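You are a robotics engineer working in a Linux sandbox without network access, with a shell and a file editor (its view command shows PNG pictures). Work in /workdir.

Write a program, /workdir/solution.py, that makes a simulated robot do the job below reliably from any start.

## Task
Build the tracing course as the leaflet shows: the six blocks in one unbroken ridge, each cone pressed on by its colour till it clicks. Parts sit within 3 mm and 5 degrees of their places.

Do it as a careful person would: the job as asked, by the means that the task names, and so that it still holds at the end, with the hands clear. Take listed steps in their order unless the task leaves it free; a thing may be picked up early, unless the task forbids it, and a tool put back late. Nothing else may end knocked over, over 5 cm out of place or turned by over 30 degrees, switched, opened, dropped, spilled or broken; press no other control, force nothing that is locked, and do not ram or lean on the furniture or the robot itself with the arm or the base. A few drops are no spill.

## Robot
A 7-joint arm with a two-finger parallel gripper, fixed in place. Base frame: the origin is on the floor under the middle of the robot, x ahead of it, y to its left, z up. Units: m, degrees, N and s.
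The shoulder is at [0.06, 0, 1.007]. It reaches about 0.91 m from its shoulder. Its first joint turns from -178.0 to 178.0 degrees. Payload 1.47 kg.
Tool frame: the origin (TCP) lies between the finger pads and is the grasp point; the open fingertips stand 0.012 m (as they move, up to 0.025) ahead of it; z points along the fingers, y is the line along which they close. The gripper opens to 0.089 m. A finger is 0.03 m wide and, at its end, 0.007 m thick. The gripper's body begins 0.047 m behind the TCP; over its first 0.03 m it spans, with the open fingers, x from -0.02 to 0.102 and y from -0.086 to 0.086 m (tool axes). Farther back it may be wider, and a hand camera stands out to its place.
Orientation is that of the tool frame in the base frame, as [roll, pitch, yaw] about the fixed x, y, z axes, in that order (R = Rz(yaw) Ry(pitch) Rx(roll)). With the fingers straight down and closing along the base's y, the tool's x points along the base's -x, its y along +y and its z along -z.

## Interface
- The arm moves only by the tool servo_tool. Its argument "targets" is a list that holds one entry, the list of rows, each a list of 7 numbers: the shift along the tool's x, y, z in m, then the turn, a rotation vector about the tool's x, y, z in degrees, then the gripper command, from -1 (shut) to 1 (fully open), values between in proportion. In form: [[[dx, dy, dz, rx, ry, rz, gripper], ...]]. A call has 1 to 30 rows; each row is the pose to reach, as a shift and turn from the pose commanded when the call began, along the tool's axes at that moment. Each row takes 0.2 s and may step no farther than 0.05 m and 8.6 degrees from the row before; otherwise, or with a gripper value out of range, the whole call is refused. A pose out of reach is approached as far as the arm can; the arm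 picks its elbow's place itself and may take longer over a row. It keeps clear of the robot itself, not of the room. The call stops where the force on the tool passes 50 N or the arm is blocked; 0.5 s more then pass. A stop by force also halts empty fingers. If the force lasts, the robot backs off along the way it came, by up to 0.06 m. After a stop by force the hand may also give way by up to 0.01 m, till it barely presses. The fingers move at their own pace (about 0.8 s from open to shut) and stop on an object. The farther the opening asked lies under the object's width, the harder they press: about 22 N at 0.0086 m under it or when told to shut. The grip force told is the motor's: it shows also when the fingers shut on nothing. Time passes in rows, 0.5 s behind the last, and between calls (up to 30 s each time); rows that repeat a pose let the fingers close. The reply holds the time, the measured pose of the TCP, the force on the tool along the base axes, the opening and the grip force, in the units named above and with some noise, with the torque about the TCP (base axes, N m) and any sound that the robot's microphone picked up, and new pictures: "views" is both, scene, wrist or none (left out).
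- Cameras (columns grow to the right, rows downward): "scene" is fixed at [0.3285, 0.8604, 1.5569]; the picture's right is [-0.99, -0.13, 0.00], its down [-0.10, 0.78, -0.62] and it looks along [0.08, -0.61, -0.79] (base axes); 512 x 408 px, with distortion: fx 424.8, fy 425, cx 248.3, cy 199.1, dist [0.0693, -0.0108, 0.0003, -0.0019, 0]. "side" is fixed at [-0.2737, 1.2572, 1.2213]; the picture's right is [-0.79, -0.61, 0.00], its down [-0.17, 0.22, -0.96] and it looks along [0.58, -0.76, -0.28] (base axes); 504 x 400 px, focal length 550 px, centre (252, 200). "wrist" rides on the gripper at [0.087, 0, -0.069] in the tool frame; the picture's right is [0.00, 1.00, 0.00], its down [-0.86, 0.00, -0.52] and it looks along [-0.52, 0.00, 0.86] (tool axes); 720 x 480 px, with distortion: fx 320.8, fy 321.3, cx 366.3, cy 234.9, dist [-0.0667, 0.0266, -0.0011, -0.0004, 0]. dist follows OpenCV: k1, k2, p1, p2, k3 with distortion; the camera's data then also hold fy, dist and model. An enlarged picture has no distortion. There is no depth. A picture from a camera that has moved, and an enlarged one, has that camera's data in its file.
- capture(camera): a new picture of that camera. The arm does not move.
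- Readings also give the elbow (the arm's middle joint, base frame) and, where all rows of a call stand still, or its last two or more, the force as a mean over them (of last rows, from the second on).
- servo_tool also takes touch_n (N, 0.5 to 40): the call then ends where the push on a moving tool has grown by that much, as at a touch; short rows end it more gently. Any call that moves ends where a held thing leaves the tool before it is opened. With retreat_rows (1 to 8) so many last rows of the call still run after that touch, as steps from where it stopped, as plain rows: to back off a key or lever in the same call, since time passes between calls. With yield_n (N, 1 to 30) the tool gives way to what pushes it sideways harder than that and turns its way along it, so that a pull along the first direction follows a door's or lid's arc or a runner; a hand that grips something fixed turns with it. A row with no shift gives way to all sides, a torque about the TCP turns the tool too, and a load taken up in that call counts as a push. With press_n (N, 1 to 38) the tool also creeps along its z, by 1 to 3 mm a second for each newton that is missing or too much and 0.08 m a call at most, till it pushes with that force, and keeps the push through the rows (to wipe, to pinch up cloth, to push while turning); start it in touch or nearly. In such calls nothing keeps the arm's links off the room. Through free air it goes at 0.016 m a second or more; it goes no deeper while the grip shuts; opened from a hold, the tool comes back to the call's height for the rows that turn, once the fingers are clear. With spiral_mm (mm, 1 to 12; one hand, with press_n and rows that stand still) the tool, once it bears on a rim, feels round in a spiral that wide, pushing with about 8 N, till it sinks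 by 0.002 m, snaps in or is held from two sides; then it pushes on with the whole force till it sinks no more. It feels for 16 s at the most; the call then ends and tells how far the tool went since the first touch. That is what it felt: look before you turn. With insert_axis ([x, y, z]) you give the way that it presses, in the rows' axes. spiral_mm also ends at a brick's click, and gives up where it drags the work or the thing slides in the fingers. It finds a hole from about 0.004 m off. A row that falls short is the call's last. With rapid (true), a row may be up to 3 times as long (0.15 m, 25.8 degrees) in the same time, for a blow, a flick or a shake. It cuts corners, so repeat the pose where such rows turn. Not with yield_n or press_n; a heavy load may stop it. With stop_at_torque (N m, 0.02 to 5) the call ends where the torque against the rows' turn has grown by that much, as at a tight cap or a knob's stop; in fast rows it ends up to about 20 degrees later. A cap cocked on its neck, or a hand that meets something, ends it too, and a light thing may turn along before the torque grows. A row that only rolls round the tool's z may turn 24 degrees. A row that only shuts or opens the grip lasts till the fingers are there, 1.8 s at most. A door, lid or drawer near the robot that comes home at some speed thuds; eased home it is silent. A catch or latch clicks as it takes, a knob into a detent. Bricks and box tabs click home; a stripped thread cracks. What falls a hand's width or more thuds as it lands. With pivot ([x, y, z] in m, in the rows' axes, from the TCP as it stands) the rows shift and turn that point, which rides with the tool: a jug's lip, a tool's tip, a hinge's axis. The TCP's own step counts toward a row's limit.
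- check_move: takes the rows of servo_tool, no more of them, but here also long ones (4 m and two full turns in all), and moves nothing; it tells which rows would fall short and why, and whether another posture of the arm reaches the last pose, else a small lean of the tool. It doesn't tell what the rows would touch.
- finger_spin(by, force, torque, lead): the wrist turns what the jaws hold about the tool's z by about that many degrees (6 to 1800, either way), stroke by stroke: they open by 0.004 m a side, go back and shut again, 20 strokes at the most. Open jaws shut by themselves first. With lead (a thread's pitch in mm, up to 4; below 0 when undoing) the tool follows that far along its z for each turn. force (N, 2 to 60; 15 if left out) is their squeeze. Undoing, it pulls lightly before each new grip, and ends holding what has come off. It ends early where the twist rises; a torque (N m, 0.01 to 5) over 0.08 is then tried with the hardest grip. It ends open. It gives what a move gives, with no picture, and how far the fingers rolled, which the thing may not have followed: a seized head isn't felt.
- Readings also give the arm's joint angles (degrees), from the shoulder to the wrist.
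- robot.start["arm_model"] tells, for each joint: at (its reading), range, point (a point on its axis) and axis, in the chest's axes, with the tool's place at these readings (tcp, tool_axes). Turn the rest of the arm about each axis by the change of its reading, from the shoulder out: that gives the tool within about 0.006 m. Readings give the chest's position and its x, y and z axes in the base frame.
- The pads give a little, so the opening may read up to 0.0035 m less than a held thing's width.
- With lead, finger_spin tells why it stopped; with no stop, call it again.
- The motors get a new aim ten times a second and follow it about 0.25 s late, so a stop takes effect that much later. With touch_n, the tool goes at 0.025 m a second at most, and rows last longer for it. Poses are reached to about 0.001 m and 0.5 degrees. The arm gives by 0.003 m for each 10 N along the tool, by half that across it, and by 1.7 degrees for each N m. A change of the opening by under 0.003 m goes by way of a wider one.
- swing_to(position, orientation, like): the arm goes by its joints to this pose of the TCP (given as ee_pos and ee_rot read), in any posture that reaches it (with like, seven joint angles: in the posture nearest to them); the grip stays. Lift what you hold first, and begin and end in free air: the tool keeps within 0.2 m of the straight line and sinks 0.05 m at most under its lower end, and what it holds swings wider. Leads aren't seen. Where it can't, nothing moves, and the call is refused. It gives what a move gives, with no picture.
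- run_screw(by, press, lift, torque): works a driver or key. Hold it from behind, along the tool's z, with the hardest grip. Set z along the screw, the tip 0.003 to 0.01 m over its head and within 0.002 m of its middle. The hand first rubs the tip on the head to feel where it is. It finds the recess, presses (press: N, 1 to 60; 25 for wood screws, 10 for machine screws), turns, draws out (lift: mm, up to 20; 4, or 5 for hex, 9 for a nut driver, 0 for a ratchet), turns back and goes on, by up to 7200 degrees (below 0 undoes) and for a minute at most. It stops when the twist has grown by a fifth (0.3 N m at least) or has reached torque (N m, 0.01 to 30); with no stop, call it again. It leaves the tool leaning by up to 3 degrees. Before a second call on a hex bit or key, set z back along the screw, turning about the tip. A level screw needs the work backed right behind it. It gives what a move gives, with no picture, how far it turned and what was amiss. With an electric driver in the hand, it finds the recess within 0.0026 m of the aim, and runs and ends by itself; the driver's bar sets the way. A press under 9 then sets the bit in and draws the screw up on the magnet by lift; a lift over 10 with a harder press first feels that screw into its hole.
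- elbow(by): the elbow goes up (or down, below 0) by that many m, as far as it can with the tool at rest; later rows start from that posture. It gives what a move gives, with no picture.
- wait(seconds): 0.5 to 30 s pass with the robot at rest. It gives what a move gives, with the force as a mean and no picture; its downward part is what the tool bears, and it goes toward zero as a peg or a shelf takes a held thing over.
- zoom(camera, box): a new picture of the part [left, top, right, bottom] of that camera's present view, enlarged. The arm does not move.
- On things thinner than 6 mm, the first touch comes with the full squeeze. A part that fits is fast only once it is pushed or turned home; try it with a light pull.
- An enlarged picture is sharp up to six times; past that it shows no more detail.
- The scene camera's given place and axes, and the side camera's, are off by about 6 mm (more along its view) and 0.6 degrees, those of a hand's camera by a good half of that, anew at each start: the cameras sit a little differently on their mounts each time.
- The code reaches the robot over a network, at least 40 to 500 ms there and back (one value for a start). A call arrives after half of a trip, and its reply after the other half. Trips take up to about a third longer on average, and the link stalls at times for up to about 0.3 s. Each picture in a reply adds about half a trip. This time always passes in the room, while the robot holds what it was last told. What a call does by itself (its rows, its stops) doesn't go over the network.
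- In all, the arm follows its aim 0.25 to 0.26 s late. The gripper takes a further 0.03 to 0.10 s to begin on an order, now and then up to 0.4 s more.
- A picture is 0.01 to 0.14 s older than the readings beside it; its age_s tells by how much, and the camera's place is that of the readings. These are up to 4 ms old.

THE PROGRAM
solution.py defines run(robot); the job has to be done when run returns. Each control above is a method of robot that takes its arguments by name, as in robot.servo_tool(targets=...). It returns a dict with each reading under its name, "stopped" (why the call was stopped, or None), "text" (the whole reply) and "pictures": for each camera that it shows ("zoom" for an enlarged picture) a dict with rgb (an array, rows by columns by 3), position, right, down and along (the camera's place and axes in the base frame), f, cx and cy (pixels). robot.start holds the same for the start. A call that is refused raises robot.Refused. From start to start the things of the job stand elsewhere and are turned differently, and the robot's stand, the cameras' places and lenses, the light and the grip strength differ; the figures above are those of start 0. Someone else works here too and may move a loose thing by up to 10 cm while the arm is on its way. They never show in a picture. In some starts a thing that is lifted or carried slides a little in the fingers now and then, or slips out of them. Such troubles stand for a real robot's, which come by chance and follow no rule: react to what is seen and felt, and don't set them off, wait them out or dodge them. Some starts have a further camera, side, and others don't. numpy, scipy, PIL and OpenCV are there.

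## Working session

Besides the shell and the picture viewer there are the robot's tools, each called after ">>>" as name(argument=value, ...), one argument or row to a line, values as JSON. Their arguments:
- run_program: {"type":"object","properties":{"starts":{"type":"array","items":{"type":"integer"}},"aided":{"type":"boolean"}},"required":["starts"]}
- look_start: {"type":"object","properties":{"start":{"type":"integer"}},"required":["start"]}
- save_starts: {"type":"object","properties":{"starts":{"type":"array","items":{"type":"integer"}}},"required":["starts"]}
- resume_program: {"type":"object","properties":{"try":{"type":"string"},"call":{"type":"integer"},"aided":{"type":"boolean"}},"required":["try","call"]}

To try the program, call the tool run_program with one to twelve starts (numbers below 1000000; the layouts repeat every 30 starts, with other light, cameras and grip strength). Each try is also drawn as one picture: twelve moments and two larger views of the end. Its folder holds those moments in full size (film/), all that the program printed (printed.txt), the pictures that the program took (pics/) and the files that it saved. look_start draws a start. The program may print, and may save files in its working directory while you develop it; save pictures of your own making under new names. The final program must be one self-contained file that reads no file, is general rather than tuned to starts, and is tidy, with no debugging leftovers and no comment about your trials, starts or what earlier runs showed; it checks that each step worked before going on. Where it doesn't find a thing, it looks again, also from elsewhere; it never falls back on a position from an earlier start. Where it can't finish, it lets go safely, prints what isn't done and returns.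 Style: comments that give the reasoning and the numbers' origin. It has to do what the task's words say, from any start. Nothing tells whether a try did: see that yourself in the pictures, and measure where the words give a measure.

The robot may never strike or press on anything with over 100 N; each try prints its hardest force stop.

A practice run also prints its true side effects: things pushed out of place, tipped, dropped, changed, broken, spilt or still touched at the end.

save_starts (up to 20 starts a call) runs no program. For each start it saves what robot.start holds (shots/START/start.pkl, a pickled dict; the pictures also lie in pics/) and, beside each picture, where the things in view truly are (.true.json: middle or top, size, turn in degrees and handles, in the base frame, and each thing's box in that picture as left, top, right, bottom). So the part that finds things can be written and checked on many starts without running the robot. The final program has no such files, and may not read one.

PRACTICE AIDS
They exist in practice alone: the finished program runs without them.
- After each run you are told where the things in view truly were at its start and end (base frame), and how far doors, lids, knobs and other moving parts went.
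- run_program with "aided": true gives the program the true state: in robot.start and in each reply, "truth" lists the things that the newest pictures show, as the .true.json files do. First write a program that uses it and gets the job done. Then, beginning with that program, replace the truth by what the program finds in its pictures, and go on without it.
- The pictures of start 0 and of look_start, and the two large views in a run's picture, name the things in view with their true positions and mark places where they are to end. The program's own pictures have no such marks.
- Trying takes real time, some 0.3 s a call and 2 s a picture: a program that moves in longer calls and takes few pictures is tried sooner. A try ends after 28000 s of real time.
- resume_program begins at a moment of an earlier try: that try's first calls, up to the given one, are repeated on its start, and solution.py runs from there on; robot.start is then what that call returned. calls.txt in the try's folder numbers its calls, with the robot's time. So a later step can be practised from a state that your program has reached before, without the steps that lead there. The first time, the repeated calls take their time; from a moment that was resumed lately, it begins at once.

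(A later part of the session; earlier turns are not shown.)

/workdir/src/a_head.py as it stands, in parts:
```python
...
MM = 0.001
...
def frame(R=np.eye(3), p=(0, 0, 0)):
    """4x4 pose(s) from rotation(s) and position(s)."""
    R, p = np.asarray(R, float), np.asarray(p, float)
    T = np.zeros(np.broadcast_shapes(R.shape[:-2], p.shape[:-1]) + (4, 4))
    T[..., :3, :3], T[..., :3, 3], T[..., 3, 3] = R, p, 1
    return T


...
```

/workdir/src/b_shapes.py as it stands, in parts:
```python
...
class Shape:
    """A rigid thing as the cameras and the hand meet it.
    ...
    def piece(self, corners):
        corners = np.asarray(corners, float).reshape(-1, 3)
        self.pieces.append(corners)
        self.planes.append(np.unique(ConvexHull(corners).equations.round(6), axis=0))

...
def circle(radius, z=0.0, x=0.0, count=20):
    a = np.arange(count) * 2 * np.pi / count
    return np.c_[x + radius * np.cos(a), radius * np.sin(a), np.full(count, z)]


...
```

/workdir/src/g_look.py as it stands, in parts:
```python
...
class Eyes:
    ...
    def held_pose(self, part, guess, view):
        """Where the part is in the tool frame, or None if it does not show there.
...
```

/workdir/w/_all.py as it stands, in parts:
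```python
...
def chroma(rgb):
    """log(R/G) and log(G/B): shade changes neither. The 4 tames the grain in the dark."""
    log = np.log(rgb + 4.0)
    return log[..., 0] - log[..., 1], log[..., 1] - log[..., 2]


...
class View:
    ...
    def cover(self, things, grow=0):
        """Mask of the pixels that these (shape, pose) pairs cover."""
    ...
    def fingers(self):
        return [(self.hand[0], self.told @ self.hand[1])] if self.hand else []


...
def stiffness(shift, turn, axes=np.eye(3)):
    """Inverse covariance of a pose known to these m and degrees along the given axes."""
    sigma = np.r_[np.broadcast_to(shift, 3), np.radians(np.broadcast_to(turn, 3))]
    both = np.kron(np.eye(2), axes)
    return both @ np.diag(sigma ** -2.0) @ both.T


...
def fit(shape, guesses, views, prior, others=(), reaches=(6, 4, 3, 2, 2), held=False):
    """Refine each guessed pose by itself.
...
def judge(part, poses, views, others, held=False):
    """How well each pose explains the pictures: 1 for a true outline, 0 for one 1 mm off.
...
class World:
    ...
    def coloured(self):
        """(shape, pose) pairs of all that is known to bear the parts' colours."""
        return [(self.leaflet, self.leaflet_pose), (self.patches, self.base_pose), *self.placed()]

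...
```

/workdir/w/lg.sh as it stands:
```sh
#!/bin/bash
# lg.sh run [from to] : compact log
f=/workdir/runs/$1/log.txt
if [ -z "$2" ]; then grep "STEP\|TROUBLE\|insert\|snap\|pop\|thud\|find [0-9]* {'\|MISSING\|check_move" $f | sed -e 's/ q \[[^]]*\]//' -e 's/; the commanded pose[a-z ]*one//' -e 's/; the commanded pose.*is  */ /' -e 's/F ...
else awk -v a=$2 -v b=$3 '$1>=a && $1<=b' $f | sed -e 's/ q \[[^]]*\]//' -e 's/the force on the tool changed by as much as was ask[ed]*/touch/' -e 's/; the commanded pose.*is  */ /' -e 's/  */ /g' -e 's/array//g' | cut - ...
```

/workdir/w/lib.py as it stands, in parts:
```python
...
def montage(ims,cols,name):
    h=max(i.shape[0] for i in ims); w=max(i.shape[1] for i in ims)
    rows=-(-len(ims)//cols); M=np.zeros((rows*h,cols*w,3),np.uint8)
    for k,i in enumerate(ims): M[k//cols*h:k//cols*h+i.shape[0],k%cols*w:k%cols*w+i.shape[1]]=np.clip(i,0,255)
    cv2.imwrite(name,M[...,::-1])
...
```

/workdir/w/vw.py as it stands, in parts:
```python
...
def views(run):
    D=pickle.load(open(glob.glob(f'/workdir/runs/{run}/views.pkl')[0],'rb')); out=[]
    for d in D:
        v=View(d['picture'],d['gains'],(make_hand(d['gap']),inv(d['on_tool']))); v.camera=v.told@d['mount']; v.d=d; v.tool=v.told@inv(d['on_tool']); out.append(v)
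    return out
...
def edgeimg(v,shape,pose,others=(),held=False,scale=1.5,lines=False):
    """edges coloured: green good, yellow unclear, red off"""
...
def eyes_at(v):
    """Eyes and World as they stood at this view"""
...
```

>>> run_program(
  starts=[1,4,11,16,22,23,24,25],
  aided=true,
)

```text
start 1: the program ran to its end; ended at 623 s after 294 calls; force stops 0; side effects: none; picture: runs/017_start1/film.png
truly, at the start (base frame, m): course base middle [0.497, 0.405, 0.763], turned -94.0 degrees; ramp block middle [0.34, 0.289, 0.769], turned -67.0 degrees; arch block middle [0.605, 0.439, 0.775], turned -86.0 degrees; step block middle [0.394, 0.619, 0.751], turned -65.0 degrees; hollow block middle [0.639, 0.317, 0.777], turned -57.0 degrees; peak block middle [0.364, 0.478, 0.781], turned 91.0 degrees; wave block middle [0.674, 0.362, 0.757], turned 91.0 degrees; start cone middle [0.564, 0.504, 0.774], turned 158.0 degrees; finish cone middle [0.346, 0.357, 0.774], turned 85.0 degrees
truly, at the end (base frame, m): course base middle [0.498, 0.405, 0.763], turned -94.0 degrees; ramp block middle [0.504, 0.493, 0.781], turned -94.0 degrees; arch block middle [0.502, 0.458, 0.787], turned -94.0 degrees; step block middle [0.499, 0.423, 0.789], turned -94.0 degrees; hollow block middle [0.497, 0.388, 0.789], turned -94.0 degrees; peak block middle [0.494, 0.353, 0.793], turned -94.0 degrees; wave block middle [0.491, 0.318, 0.781], turned -94.0 degrees; start cone middle [0.507, 0.528, 0.786], turned -98.0 degrees; finish cone middle [0.488, 0.283, 0.786], turned 140.0 degrees; course kit board middle [0.498, 0.405, 0.746], turned -94.0 degrees; course leaflet middle [0.823, 0.453, 0.873], turned -97.0 degrees
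Looking again: something has been moved.
Looking again: the wave block has slid too far in the fingers.
The course is built.
t 622.7 cpu 117 steps 12

start 4: the program ran to its end; ended at 510 s after 217 calls; force stops 0; side effects: none; picture: runs/017_start4/film.png
truly, at the start (base frame, m): course base middle [0.35, -0.35, 0.763], turned -180.0 degrees; ramp block middle [0.159, -0.312, 0.751], turned -93.0 degrees; arch block middle [0.392, -0.455, 0.775], turned -172.0 degrees; step block middle [0.572, -0.335, 0.751], turned 131.0 degrees; hollow block middle [0.162, -0.487, 0.77], turned 177.0 degrees; peak block middle [0.392, -0.242, 0.781], turned 6.0 degrees; wave block middle [0.254, -0.492, 0.769], turned -60.0 degrees; start cone middle [0.459, -0.438, 0.774], turned 97.0 degrees; finish cone middle [0.316, -0.2, 0.774], turned 0.0 degrees; course kit board middle [0.35, -0.35, 0.746], turned -180.0 degrees
truly, at the end (base frame, m): course base middle [0.35, -0.35, 0.763], turned 180.0 degrees; ramp block middle [0.438, -0.35, 0.781], turned -180.0 degrees; arch block middle [0.403, -0.35, 0.787], turned 180.0 degrees; step block middle [0.55, -0.336, 0.751], turned 68.0 degrees; hollow block middle [0.162, -0.487, 0.77], turned 177.0 degrees; peak block middle [0.392, -0.242, 0.781], turned 6.0 degrees; wave block middle [0.254, -0.492, 0.769], turned -60.0 degrees; start cone middle [0.459, -0.438, 0.774], turned 97.0 degrees; finish cone middle [0.316, -0.2, 0.774], turned 0.0 degrees; yellow plug middle [0.727, -0.427, 0.746], turned -101.0 degrees; course kit board middle [0.35, -0.35, 0.746], turned -180.0 degrees; yellow plug middle [0.727, -0.462, 0.746], turned -132.0 degrees; red plug middle [0.727, -0.498,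 0.746], turned -174.0 degrees; red plug middle [0.727, -0.532, 0.746], turned -94.0 degrees; yellow lead middle [0.844, -0.445, 0.742]; white plug middle [0.727, -0.568, 0.746], turned -154.0 degrees
Looking again: the arm cannot swing there (it found no way there; nothing moved).
Looking again: the ramp block is not held right.
Looking again: something has been moved.
Looking again: stopped in row 12: the held thing left the tool; the commanded pose is now the measured one.
Not done: step block, hollow block, peak block, wave block, green cone, red cone
t 510.0 cpu 182 steps 7

start 11: the program ran to its end; ended at 502 s after 246 calls; force stops 0; side effects: none; picture: runs/017_start11/film.png
truly, at the start (base frame, m): course base middle [0.368, 0.514, 0.757], turned -150.0 degrees; ramp block middle [0.52, 0.113, 0.757], turned 105.0 degrees; arch block middle [0.56, 0.457, 0.775], turned -40.0 degrees; step block middle [0.41, 0.387, 0.777], turned -130.0 degrees; hollow block middle [0.717, 0.264, 0.751], turned -122.0 degrees; peak block middle [0.33, 0.267, 0.769], turned -5.0 degrees; wave block middle [0.58, 0.373, 0.769], turned -99.0 degrees; start cone middle [0.527, 0.542, 0.774], turned -53.0 degrees; finish cone middle [0.476, 0.181, 0.774], turned 65.0 degrees; course kit board middle [0.51, 0.356, 0.746], turned -48.0 degrees
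truly, at the end (base frame, m): course base middle [0.368, 0.514, 0.757], turned -150.0 degrees; ramp block middle [0.443, 0.559, 0.778], turned -150.0 degrees; arch block middle [0.412, 0.542, 0.783], turned -150.0 degrees; step block middle [0.382, 0.524, 0.784], turned -150.0 degrees; hollow block middle [0.352, 0.507, 0.783], turned -150.0 degrees; peak block middle [0.321, 0.49, 0.785], turned -150.0 degrees; wave block middle [0.291, 0.472, 0.772], turned -150.0 degrees; start cone middle [0.474, 0.576, 0.785], turned -49.0 degrees; finish cone middle [0.26, 0.454, 0.776], turned 42.0 degrees; course kit board middle [0.51, 0.356, 0.746], turned -48.0 degrees
The course is built.
t 501.8 cpu 94 steps 10

start 16: the program ran to its end; ended at 708 s after 354 calls; force stops 0; side effects: none; picture: runs/017_start16/film.png
truly, at the start (base frame, m): course base middle [0.464, 0.382, 0.763], turned -92.0 degrees; ramp block middle [0.276, 0.195, 0.757], turned 14.0 degrees; arch block middle [0.559, 0.39, 0.775], turned -80.0 degrees; step block middle [0.358, 0.545, 0.757], turned -112.0 degrees; hollow block middle [0.567, 0.159, 0.751], turned -84.0 degrees; peak block middle [0.392, 0.385, 0.781], turned 92.0 degrees; wave block middle [0.589, 0.313, 0.769], turned -118.0 degrees; start cone middle [0.598, 0.534, 0.762], turned -137.0 degrees; finish cone middle [0.378, 0.265, 0.774], turned 72.0 degrees; green t-shirt middle [0.64, -0.193, 0.765]
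truly, at the end (base frame, m): course base middle [0.463, 0.381, 0.763], turned -92.0 degrees; ramp block middle [0.466, 0.469, 0.781], turned -91.0 degrees; arch block middle [0.465, 0.434, 0.787], turned -91.0 degrees; step block middle [0.464, 0.399, 0.789], turned -91.0 degrees; hollow block middle [0.463, 0.364, 0.789], turned -92.0 degrees; peak block middle [0.462, 0.329, 0.793], turned -91.0 degrees; wave block middle [0.461, 0.294, 0.781], turned -91.0 degrees; start cone middle [0.467, 0.504, 0.786], turned -109.0 degrees; finish cone middle [0.46, 0.258, 0.786], turned 176.0 degrees; course kit board middle [0.455, 0.344, 0.746], turned -88.0 degrees; course leaflet middle [0.766, 0.411, 0.873], turned -82.0 degrees
Looking again: the arm finds no way there.
Looking again: the wave block is not held right.
The course is built.
t 707.5 cpu 163 steps 15

start 22: the program ran to its end; ended at 522 s after 243 calls; force stops 0; side effects: none; picture: runs/017_start22/film.png
truly, at the start (base frame, m): course base middle [0.3, -0.35, 0.763], turned -180.0 degrees; ramp block middle [0.18, -0.42, 0.769], turned 167.0 degrees; arch block middle [0.342, -0.455, 0.775], turned -172.0 degrees; step block middle [0.426, -0.266, 0.777], turned -72.0 degrees; hollow block middle [0.104, -0.487, 0.765], turned 19.0 degrees; peak block middle [0.357, -0.26, 0.781], turned 67.0 degrees; wave block middle [0.299, -0.528, 0.762], turned -79.0 degrees; start cone middle [0.42, -0.462, 0.774], turned -180.0 degrees; finish cone middle [0.282, -0.269, 0.774], turned 9.0 degrees; course kit board middle [0.3, -0.35, 0.746], turned -180.0 degrees
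truly, at the end (base frame, m): course base middle [0.3, -0.349, 0.763], turned -180.0 degrees; ramp block middle [0.387, -0.349, 0.781], turned -180.0 degrees; arch block middle [0.352, -0.349, 0.787], turned -180.0 degrees; step block middle [0.317, -0.349, 0.789], turned -180.0 degrees; hollow block middle [0.282, -0.349, 0.789], turned -180.0 degrees; peak block middle [0.247, -0.35, 0.793], turned -180.0 degrees; wave block middle [0.212, -0.349, 0.781], turned -180.0 degrees; start cone middle [0.423, -0.349, 0.786], turned -131.0 degrees; finish cone middle [0.177, -0.349, 0.786], turned -56.0 degrees; course kit board middle [0.3, -0.35, 0.746], turned -180.0 degrees
Looking again: stopped in row 16: the held thing left the tool; the commanded pose is now the measured one.
The course is built.
t 520.9 cpu 100 steps 9

start 23: the program ran to its end; ended at 476 s after 236 calls; force stops 0; side effects: none; picture: runs/017_start23/film.png
truly, at the start (base frame, m): course base middle [0.098, -0.343, 0.759], turned 16.0 degrees; ramp block middle [0.103, -0.172, 0.751], turned 50.0 degrees; arch block middle [0.342, -0.455, 0.775], turned -172.0 degrees; step block middle [0.433, -0.174, 0.765], turned -98.0 degrees; hollow block middle [0.102, -0.496, 0.751], turned 120.0 degrees; peak block middle [0.32, -0.292, 0.781], turned -14.0 degrees; wave block middle [0.271, -0.453, 0.769], turned -55.0 degrees; start cone middle [0.426, -0.337, 0.774], turned 38.0 degrees; finish cone middle [0.207, -0.163, 0.762], turned -111.0 degrees; course kit board middle [0.3, -0.35, 0.746], turned 180.0 degrees; course leaflet middle [0.338, -0.672, 0.873], turned -173.0 degrees
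truly, at the end (base frame, m): course base middle [0.097, -0.341, 0.759], turned 16.0 degrees; ramp block middle [0.012, -0.366, 0.772], turned 16.0 degrees; arch block middle [0.045, -0.355, 0.779], turned 16.0 degrees; step block middle [0.078, -0.346, 0.784], turned 16.0 degrees; hollow block middle [0.112, -0.336, 0.786], turned 17.0 degrees; peak block middle [0.145, -0.326, 0.792], turned 16.0 degrees; wave block middle [0.18, -0.316, 0.781], turned 16.0 degrees; start cone middle [-0.022, -0.375, 0.775], turned -112.0 degrees; finish cone middle [0.213, -0.306, 0.789], turned -18.0 degrees; course kit board middle [0.3, -0.35, 0.746], turned 180.0 degrees
The course is built.
t 475.7 cpu 87 steps 10

start 24: the program ran to its end; ended at 529 s after 244 calls; force stops 0; side effects: none; picture: runs/017_start24/film.png
truly, at the start (base frame, m): course base middle [0.346, -0.345, 0.761], turned -165.0 degrees; ramp block middle [0.415, -0.239, 0.769], turned 91.0 degrees; arch block middle [0.542, -0.455, 0.775], turned -172.0 degrees; step block middle [0.634, -0.212, 0.777], turned -40.0 degrees; hollow block middle [0.329, -0.527, 0.76], turned -9.0 degrees; peak block middle [0.542, -0.242, 0.781], turned 6.0 degrees; wave block middle [0.454, -0.504, 0.769], turned -21.0 degrees; start cone middle [0.69, -0.442, 0.762], turned -100.0 degrees; finish cone middle [0.482, -0.197, 0.774], turned 74.0 degrees; course kit board middle [0.5, -0.35, 0.746], turned 180.0 degrees
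truly, at the end (base frame, m): course base middle [0.345, -0.345, 0.761], turned -164.0 degrees; ramp block middle [0.429, -0.321, 0.781], turned -164.0 degrees; arch block middle [0.396, -0.33, 0.786], turned -164.0 degrees; step block middle [0.362, -0.34, 0.787], turned -164.0 degrees; hollow block middle [0.328, -0.35, 0.787], turned -164.0 degrees; peak block middle [0.294, -0.359, 0.79], turned -164.0 degrees; wave block middle [0.261, -0.368, 0.777], turned -164.0 degrees; start cone middle [0.463, -0.311, 0.786], turned -68.0 degrees; finish cone middle [0.226, -0.378, 0.782], turned 147.0 degrees; course kit board middle [0.5, -0.35, 0.746], turned -180.0 degrees; course leaflet middle [0.508, -0.668, 0.873], turned 170.0 degrees
The course is built.
t 528.5 cpu 95 steps 10

start 25: the program ran to its end; ended at 596 s after 299 calls; force stops 0; side effects: none; picture: runs/017_start25/film.png
truly, at the start (base frame, m): course base middle [0.45, 0.4, 0.763], turned -90.0 degrees; ramp block middle [0.345, 0.278, 0.769], turned 85.0 degrees; arch block middle [0.555, 0.442, 0.775], turned -82.0 degrees; step block middle [0.359, 0.598, 0.765], turned 34.0 degrees; hollow block middle [0.556, 0.31, 0.777], turned -104.0 degrees; peak block middle [0.391, 0.51, 0.781], turned 93.0 degrees; wave block middle [0.632, 0.335, 0.751], turned 86.0 degrees; start cone middle [0.628, 0.597, 0.749], turned -4.0 degrees; finish cone middle [0.518, 0.377, 0.774], turned -41.0 degrees; course kit board middle [0.45, 0.4, 0.746], turned -90.0 degrees
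truly, at the end (base frame, m): course base middle [0.45, 0.4, 0.763], turned -90.0 degrees; ramp block middle [0.45, 0.488, 0.781], turned -90.0 degrees; arch block middle [0.45, 0.453, 0.787], turned -90.0 degrees; step block middle [0.45, 0.418, 0.789], turned -90.0 degrees; hollow block middle [0.449, 0.383, 0.789], turned -90.0 degrees; peak block middle [0.45, 0.348, 0.793], turned -89.0 degrees; wave block middle [0.45, 0.312, 0.781], turned -90.0 degrees; start cone middle [0.45, 0.523, 0.786], turned -48.0 degrees; finish cone middle [0.45, 0.277, 0.786], turned 124.0 degrees; course kit board middle [0.45, 0.4, 0.746], turned -90.0 degrees; course leaflet middle [0.752, 0.414, 0.873], turned -85.0 degrees
Looking again: stopped in row 8: the held thing left the tool; the commanded pose is now the measured one.
The course is built.
t 595.5 cpu 121 steps 13
```

```bash
cd /workdir; w/lg.sh 017_start4; echo; w/lg.sh 017_start1 | grep -v insert; echo;  w/lg.sh 017_start16 | grep -v "insert\|snap"
```

```text
 26.6 find 5 {'ramp': (0.62, 0.69), 'arch': (1.57, 0.67), 'step': (0.82, 0.62), 'holl': (0.84, 0.86), 'peak': (1.56, 0.66), 'wave': (1.44, 0.4), 'gree': (0.79, 1.41), 'red ': (0.82, 1.35)} cpu 23
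 71.8 find 8 {'holl': (0.86, 0.63)} cpu 7
 71.8 STEP ramp block park -20 70 34
 104.7 TROUBLE the arm cannot swing there (it found no way there; nothing moved)
 153.1 find 5 {'ramp': (0.48, 0.77), 'arch': (1.62, 0.66), 'step': (0.79, 0.66), 'holl': (0.88, 0.8), 'peak': (1.57, 0.71), 'wave': (1.47, 0.43), 'gree': (0.77, 1.41), 'red ': (0.83, 1.83)} cpu 20
 194.6 find 8 {'holl': (0.8, 0.6)} cpu 7
 194.6 STEP ramp block park -20 70 34
 218.9 TROUBLE the ramp block is not held right
 247.1 find 5 {'ramp': (0.86, 0.73), 'arch': (1.54, 0.61), 'step': (0.86, 0.73), 'holl': (0.77, 0.82), 'peak': (1.6, 0.59), 'wave': (1.49, 0.27), 'gree': (0.77, 1.34), 'red ': (0.85, 1.44)} cpu 22
 294.5 find 8 {'holl': (0.85, 0.6)} cpu 7
 294.5 STEP ramp block park 0 0 34
 336.5 STEP ramp block seat 70 -20 34
 364.8 insert True rel [-0.8 -0.5 -0.3] [ 0. 0.1 -0.1]
 367.6 STEP arch block seat 0 0 22
 394.9 insert True rel [0.8 0.2 1. ] [-0.2 -0.1 0.3]
 397.8 STEP step block park -40 50 34
 412.8 TROUBLE something has been moved
 437.4 find 5 {'step': (0.87, 0.71), 'holl': (0.86, 0.91), 'peak': (1.58, 1.43), 'wave': (1.48, 1.17), 'gree': (0.76, 1.41), 'red ': (0.82, 1.82)} cpu 13
 475.7 find 8 {'holl': (0.85, 0.66)} cpu 7
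 475.7 STEP step block park -40 50 34
 507.0 TROUBLE stopped in row 12: the held thing left the tool

 29.8 find 5 {'ramp': (1.65, 0.65), 'arch': (1.57, 0.49), 'step': (0.87, 1.15), 'holl': (1.33, 0.77), 'peak': (1.58, 0.62), 'wave': (1.45, 0.22), 'gree': (0.64, 1.17), 'red ': (0.83, 1.35)} cpu 24
 29.8 STEP ramp block seat 0 -1 22
 99.3 STEP arch block seat 0 -1 22
 133.4 STEP step block park 10 10 34
 169.7 STEP step block park -40 50 34
 206.1 STEP step block seat 0 -1 22
 243.7 STEP hollow block seat 0 -1 22
 277.8 STEP peak block seat 0 -1 22
 342.7 STEP wave block seat 10 10 22
 354.1 TROUBLE something has been moved
 378.8 find 5 {'wave': (1.44, 1.33), 'gree': (0.63, 1.38), 'red ': (0.79, 1.42)} cpu 3
 378.8 STEP wave block seat 10 10 22
 414.3 TROUBLE the wave block has slid too far in the fingers
 462.4 find 5 {'wave': (1.51, 1.28), 'gree': (0.67, 1.24), 'red ': (0.83, 1.36)} cpu 3
 462.4 STEP wave block seat 10 10 22
 512.9 STEP green cone seat 10 10 19
 547.8 #255 servo 3 {'press_n': 4, 'spiral_mm': 3} [507.2 534.1 796.7] stopped in row 3: it sank and bears again, or is held from two sides; snap
 550.9 STEP red cone seat 0 0 19
 591.0 #274 servo 19 {'touch_n': 3} [488.3 279.7 796.9] stopped in row 19: the force on the tool changed by as much as was ask snap

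 27.5 find 5 {'ramp': (0.9, 0.78), 'arch': (1.57, 0.65), 'step': (0.92, 0.84), 'holl': (0.22, 0.66), 'peak': (1.43, 0.6), 'wave': (1.51, 0.29), 'gree': (0.82, 1.71), 'red ': (0.89, 1.44)} cpu 23
 73.5 find 8 {'holl': (0.28, 0.8)} cpu 5
 73.5 STEP ramp block park -30 60 22
 89.4 TROUBLE the arm finds no way there
 110.0 find 5 {'ramp': (0.98, 0.89), 'arch': (1.62, 0.73), 'step': (0.95, 0.65), 'holl': (0.29, 0.68), 'peak': (1.63, 0.7), 'wave': (1.6, 0.42), 'gree': (0.82, 1.56), 'red ': (0.88, 1.44)} cpu 21
 154.5 find 8 {'holl': (0.27, 0.55)} cpu 5
 154.5 STEP ramp block park -20 70 22
 202.0 STEP ramp block seat 0 0 22
 242.2 STEP arch block seat 0 0 22
 271.8 STEP step block park 0 0 22
 303.7 STEP step block park 50 -40 22
 340.9 STEP step block seat 0 -1 22
 376.1 STEP hollow block park 0 0 34
 409.0 STEP hollow block park -30 60 34
 446.5 STEP hollow block seat 0 -1 22
 483.5 STEP peak block seat 0 -1 22
 526.8 STEP wave block seat 0 -1 22
 538.2 TROUBLE the wave block is not held right
 566.3 find 5 {'wave': (1.46, 1.38), 'gree': (0.83, 1.37), 'red ': (0.9, 1.35)} cpu 3
 566.3 STEP wave block seat 0 0 22
 608.8 STEP green cone seat 20 20 19
 644.3 STEP red cone seat 0 0 19
```

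```bash
cd /workdir && awk '$1>=71 && $1<=110' runs/017_start4/log.txt | grep -v "survey\|view" | cut -c1-220 | head -24; echo ...; w/lg.sh 017_start4 195 221;  echo ...; w/lg.sh 017_start4 398 415; echo ...;  w/lg.sh 017_start4 476 510 | grep -v survey
```

```text
  71.8 #27 servo 16  [ 142.7 -483.6  875.7] F [ 0.5 -0.2 -0.8] gap 0.0 q [-13  31 -74 118  35  58  82] L 50 110 miss [0.2 0.2 0.4] 0.4  
  71.8    find 8 {'holl': (0.86, 0.63)} cpu 7
  71.8 STEP ramp block park -20 70 34
  84.2 #29 servo 2  [ 142.6 -483.8  875.8] F [ 0.2 -0.2  0.1] gap 0.0435 q [-13  31 -74 118  35  58  82] L 0 0 miss [-0.1 -0.2  0.1] 0.0  
  86.7 #31 servo 7  [ 148.5 -311.9  869.7] F [ 0.  -0.3 -0.9] gap 0.0435 q [  36   37 -124  154   57   66   56] L 172 21 miss [0.  0.4 0.9] 0.4  
  86.7    judge ramp block 1 1.51
  86.7    confirm ramp block moved [-0.3  0.9  0.9] [-0.3 -1.2  0.3] err [-0.  -0.1  0.9] tilt 91/90
  90.4 #33 servo 14 {'touch_n': 4} [ 147.7 -311.9  812.4] F [ 0.1  0.3 -0.2] gap 0.0435 q [  31   26 -113  156   63   52   50] L 58 1 miss [ 0.  -0.6  0.3] 0.3  
  92.6 #34 servo 8 {'touch_n': 4} [ 148.5 -312.2  783.7] F [-0.1  0.8  0.4] gap 0.0435 q [  23   17 -103  157   64   42   48] L 28 0 miss [ 0.8 -0.8 -0.4] 0.3  
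  94.1 #35 servo 4 {'touch_n': 4} [ 147.7 -311.   772.9] F [0.6 0.  0.4] gap 0.0435 q [ 18  12 -98 157  64  37  47] L 10 0 miss [ 0.   0.4 -1.2] 0.2  
  95.3 #36 servo 2  [ 147.4 -311.3  773.3] F [-0.1  0.1  0.4] gap 0.0343 q [ 18  12 -98 157  64  37  47] L 0 0 miss [-0.3 -0.3  0.4] 0.1  
  96.8 #37 servo 3  [ 146.3 -311.   806.3] F [-0.3 -0.2 -0.2] gap 0.0343 q [  29   25 -111  157   64   50   49] L 32 0 miss [-1.1  0.1  1.4] 0.0  
 103.3 #39 servo 27  [ 417.  -198.2 1124.6] F [ 0.4 -1.2 -0.8] gap 0.0343 q [  65   20 -115   96   26  103   -8] L 434 140 miss [-0.  -0.5 -1.1] 0.5  
 104.7 #40 servo 4  [ 418.  -177.9 1140.3] F [ 0.5 -0.6  0.2] gap 0.0343 q [  76   32 -125  101   26   98  -24] L 26 20 miss [ 0.   0.3 -0.4] 0.3  
 104.7 TROUBLE the arm cannot swing there (it found no way there; nothing moved)
...
 207.6 #79 servo 2 [ 142.5 -483.3 874.8] F [ 0.1 0.1 -0.1] gap 0.0435 L 0 0 miss [ 0.1 -0.1 0. ] 0.0 
 209.9 #81 servo 6 [ 147.3 -311. 868.9] F [ 0.5 0.1 -0.9] gap 0.0435 L 172 21 miss [-0.4 0.5 0.6] 0.3 
 209.9 view 18
 209.9 judge ramp block 1 1.49
 209.9 confirm ramp block moved [-0.7 0.4 1.2] [ 0.2 -1.2 0.2] err [-0.1 0.2 0.8] tilt 91/90
 213.6 #83 servo 14 {'touch_n': 4} [ 146.4 -311.3 811.6] F [ 1.3 -0.5 -0.5] gap 0.0435 L 57 1 miss [-0.2 0.1 -0.5] 0.1 
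 215.8 #84 servo 8 {'touch_n': 4} [ 145.9 -312.3 784.3] F [0. 0.2 0. ] gap 0.0435 L 28 0 miss [-0.7 -1. 0.2] 0.1 
 217.5 #85 servo 5 {'touch_n': 4} [ 146.8 -309.5 773.7] F [0.2 0.5 0.2] gap 0.0435 L 10 0 miss [ 0.2 1.8 -0.4] 0.3 
 218.9 #86 servo 2 [ 147. -309.4 773.7] F [-0.1 -0.1 0.1] gap 0.0 L 0 0 miss [0.2 0.1 0. ] 0.1 
 218.9 TROUBLE the ramp block is not held right
 220.3 #87 servo 2 [ 147. -309.4 773.7] F [ 0.1 -0.2 -0.1] gap 0.0436 L 0 0 miss [0. 0. 0.] 0.0 
...
 404.7 #172 servo 2 [ 397.8 -349.5 866. ] F [-0. 0. 0.1] gap 0.0441 L 0 0 miss [-0.1 -0.1 -0.2] 0.0 
 410.6 #174 servo 23 [ 536.6 -342.3 877.3] F [ 0.1 -0.9 -0.7] gap 0.0441 L 142 170 miss [-2.1 -0.5 0.3] 0.2 
 412.8 #175 servo 8 [ 578.1 -329.8 867.8] F [-0.2 -0.3 0.3] gap 0.0441 L 43 53 miss [ 1.1 -0. -0.8] 0.3 
 412.8 view 37
 412.8 judge step block 1 1.13
 412.8 confirm step block moved [-0.1 -0.8 -0.3] [ 0.2 -0.3 0. ] err [-1. -0.8 0.1] tilt 90/90
 412.8 TROUBLE something has been moved
 414.6 #177 servo 2 [ 578. -329.8 867.8] F [-0. -0.1 -0.1] gap 0.0 L 0 0 miss [-0.1 0. 0. ] 0.0 
...
 490.0 #204 servo 2 [ 196.1 -471. 875.9] F [-0.2 -0.2 0.1] gap 0.0438 L 0 0 miss [ 0.1 -0.1 0. ] 0.1 
 493.8 #206 servo 13 [ 577.2 -329.4 868.6] F [0.1 0. 0.1] gap 0.0438 L 406 42 miss [ 0.1 0.9 -0.1] 0.3 
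 493.8 view 46
 493.8 judge step block 1 1.13
 493.8 confirm step block moved [-0.1 -0.6 -0.4] [ 0.2 -0.3 0.1] err [-1. -1.1 -0.1] tilt 90/90
 497.4 #208 servo 14 {'touch_n': 4} [ 576.9 -330.4 812.8] F [ 0. -0.3 0.4] gap 0.0438 L 56 0 miss [0.2 0.6 0.2] 0.3 
 499.7 #209 servo 8 {'touch_n': 4} [ 576.7 -332.6 784.3] F [ 0.1 -0.3 -1.1] gap 0.0438 L 28 0 miss [-0.1 -1.6 -0.3] 0.4 
 501.1 #210 servo 4 {'touch_n': 4} [ 577.2 -329.8 774.9] F [-0.6 -0.2 0.1] gap 0.0438 L 10 0 miss [0.4 1.2 0.3] 0.2 
 502.3 #211 servo 2 [ 577.2 -329.8 774.8] F [ 0.1 -0.1 0.4] gap 0.0345 L 0 0 miss [ 0. 0. -0.1] 0.1 
 503.9 #212 servo 3 [ 576.3 -329.8 795.5] F [ 0.4 -0.3 -0.5] gap 0.0345 L 21 0 miss [-0.8 -0.1 0. ] 0.0 
 507.0 #214 servo 23 [ 555.8 -275.6 816.4] F [-0.5 0.8 -0.1] gap 0.0 stopped in row 12: the held thing left the tool 
 507.0 TROUBLE stopped in row 12: the held thing left the tool now the measured one
 508.4 #215 servo 2 [ 555.1 -276.9 816.3] F [-0.1 0.1 -0.1] gap 0.0443 L 0 0 miss [-0.7 -1.3 -0.1] 0.2 
 510.0 #216 servo 5 [ 568.7 -243.4 881.7] F [-1.1 0.4 0.9] gap 0.0443 L 73 0 miss [-0.5 0.6 1.4] 0.1 
```

```bash
cd /workdir && w/lg.sh 017_start1 343 355; w/lg.sh 017_start1 379 415 | grep -v survey; echo; w/lg.sh 017_start16 527 540
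```

```text
 346.6 #156 servo 2 [493.3 344.6 865.3] F [ 0.2 0.5 -0.2] gap 0.032 L 3 0 miss [-0.3 0.2 -0.2] 0.1 
 352.3 #158 servo 22 [647.7 378.2 868.3] F [ 0.1 -0.2 0.1] gap 0.032 L 157 163 miss [ 1.2 -1.3 0.2] 0.4 
 354.1 #159 servo 5 [674.3 364.6 866.8] F [ 0.4 0.1 -0.1] gap 0.032 L 30 23 miss [-0.5 0.2 -0.3] 0.4 
 354.1 view 29
 354.1 judge wave block 1 1.45
 354.1 confirm wave block moved [ 0.2 -0.2 -0.3] [-0.3 -0. -0.6] err [ 1. 0.3 -0.5] tilt 0/0
 354.1 TROUBLE something has been moved
 391.8 #177 servo 2 [ 384.4 368.3 1060.1] F [-0. 0.1 0.1] gap 0.0319 L 0 0 miss [ 0.1 0.1 -0.1] 0.2 
 396.3 #179 servo 15 [674.6 364.6 869.1] F [ 0.3 -0.8 -0.4] gap 0.0319 L 348 106 miss [-0. 0.2 0.6] 0.0 
 396.3 view 35
 396.3 judge wave block 1 1.45
 396.3 confirm wave block moved [ 0.5 -0.5 -0.1] [-0.3 -0. -0.6] err [ 1.1 -0. 1.3] tilt 0/0
 399.7 #181 servo 11 {'touch_n': 4} [674.8 364.1 824.5] F [-0.1 -0.6 0.1] gap 0.0319 L 44 1 miss [-0.3 -0.1 -0.6] 0.4 
 402.1 #182 servo 8 {'touch_n': 4} [675.6 364.6 797.5] F [-0.2 -0.2 0.2] gap 0.0319 L 27 0 miss [0.5 0.4 0.4] 0.4 
 403.9 #183 servo 5 {'touch_n': 4} [674.6 364.8 787.4] F [0.2 0.4 0.2] gap 0.0319 L 10 0 miss [-0.5 0.6 0.3] 0.4 
 405.4 #184 servo 2 [674.6 364.5 787.2] F [0.1 0.1 0.1] gap 0.022 L 0 0 miss [ 0. -0.3 -0.2] 0.0 
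 407.1 #185 servo 3 [674.6 363.4 819.1] F [-0.5 0. 0. ] gap 0.022 L 32 0 miss [-0.1 -1.1 -0.5] 0.2 
 412.8 #187 servo 22 [517.8 326.9 889.2] F [-0.3 0.2 -0.7] gap 0.022 L 176 163 miss [0.3 0.3 0.1] 0.4 
 414.3 #188 servo 4 [491.6 315.6 878.3] F [ 0.2 0.4 -0.3] gap 0.022 L 30 23 miss [-0.2 -0.5 0.1] 0.2 
 414.3 view 36
 414.3 judge wave block 37 1.53
 414.3 held (([-16.9, 0.5, -4. ]), ([ -0.1, -38.3, -0. ]), 'err [ 0.5 7.9 -1.3] tilt 38/1')
 414.3 judge base 2 0.46
 414.3 base [-0.7 0.1 -0.1] [ 0.1 0. -0.1]
 414.3 TROUBLE the wave block has slid too far in the fingers

 530.1 #252 servo 5 [588.3 310.9 865.1] F [0.3 0.2 0.7] gap 0.0323 L 125 27 miss [ 0.6 0.3 -0.1] 0.2 
 530.1 view 46
 530.1 judge wave block 1 1.49
 530.1 confirm wave block moved [ 0.5 -0.9 0. ] [0.1 0. 0.2] err [ 1.2 1.2 -0.3] tilt 0/0
 533.2 #254 servo 11 {'touch_n': 4} [588.1 309.7 823.2] F [ 0.1 0.2 -0.7] gap 0.0323 L 42 0 miss [-0.2 0. 0.3] 0.4 
 535.4 #255 servo 8 {'touch_n': 4} [588.4 309.5 794.5] F [ 0.2 -1.2 1.1] gap 0.0323 L 28 0 miss [ 0.1 -0.2 -0.4] 0.2 
 536.8 #256 servo 4 {'touch_n': 4} [587.7 309.8 785.3] F [ 0.4 0.2 -0.6] gap 0.0323 L 10 0 miss [-0.6 0.1 0.4] 0.2 
 538.2 #257 servo 2 [587.7 309.7 785.3] F [-0.2 -0.1 -0.1] gap 0.0001 L 0 0 miss [ 0. -0.1 0. ] 0.0 
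 538.2 TROUBLE the wave block is not held right
 539.6 #258 servo 2 [587.7 309.7 785.3] F [0.1 0. 0. ] gap 0.032 L 0 0 miss [0. 0. 0.] 0.0 
```

```bash
cd /workdir/w && grep "survey ramp\|survey wave" ../runs/017_start4/log.txt | head -0; cat > t21.py <<'E'
from vw import *
ims=[]
for run,i,n in ('017_start4',37,'step block'),('017_start1',29,'wave block'):
    v=views(run)[i]; e,w,P=eyes_at(v); spot=w.poses[P[n]][:3,3]
    near=Shape(); near.piece([circle(70*MM,z) for z in (0,40*MM)])
    stray=((v.masks['orange']|v.masks['green']|v.masks['red'])&v.cover([(near,frame(p=spot))])&~v.cover([*w.coloured(),*v.fingers()],8))
    s2=ndimage.binary_opening(stray,np.ones((9,9))); im=v.rgb.copy(); im[stray]=(0,0,255); im[s2]=(255,0,255); ims+=[im]
    u,vv=chroma(v.rgb); print(u[s2].mean(),vv[s2].mean(),v.rgb[s2].mean(0),s2.sum())
v=views('017_start1')[36]; e,w,P=eyes_at(v); c=P['wave block']; g=v.d['held'][1]
h=e.held_pose(c,g,v)
P2=fit(c,v.tool@g,[v],stiffness([.7*MM,MM,.7*MM],[.3,.3,.3],v.tool[:3,:3]),[],(8,5,3,2,2),held=True)
print(judge(c,np.array([P2[0],v.tool@h]),[v],[],True))
ims.append(np.hstack([edgeimg(v,c,T,held=True,scale=2,lines=True)[440:920,560:920] for T in (P2[0],v.tool@h)]))
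ims.append(v.rgb)
montage(ims,2,'m.png')
for run,n,ts in ('017_start4','ramp block',(209.9,247.1)),('017_start16','wave block',(530.1,566.3)):
    for t in ts: print(run,t,[v.d['truth'][n]['centre'] for v in views(run) if abs(v.d['t']-t)<.1][-1])
E
python3 t21.py
```

```text
0.33782294 0.6023783 [65.1554 45.4111 23.208 ] 330
0.52345824 0.8816691 [157.582   91.5511  36.5872] 577
[1.3663 1.5308]
017_start4 209.9 [0.158, -0.312, 0.751]
017_start4 247.1 [0.119, -0.256, 0.751]
017_start16 530.1 [0.589, 0.312, 0.769]
017_start16 566.3 [0.559, 0.244, 0.769]
```

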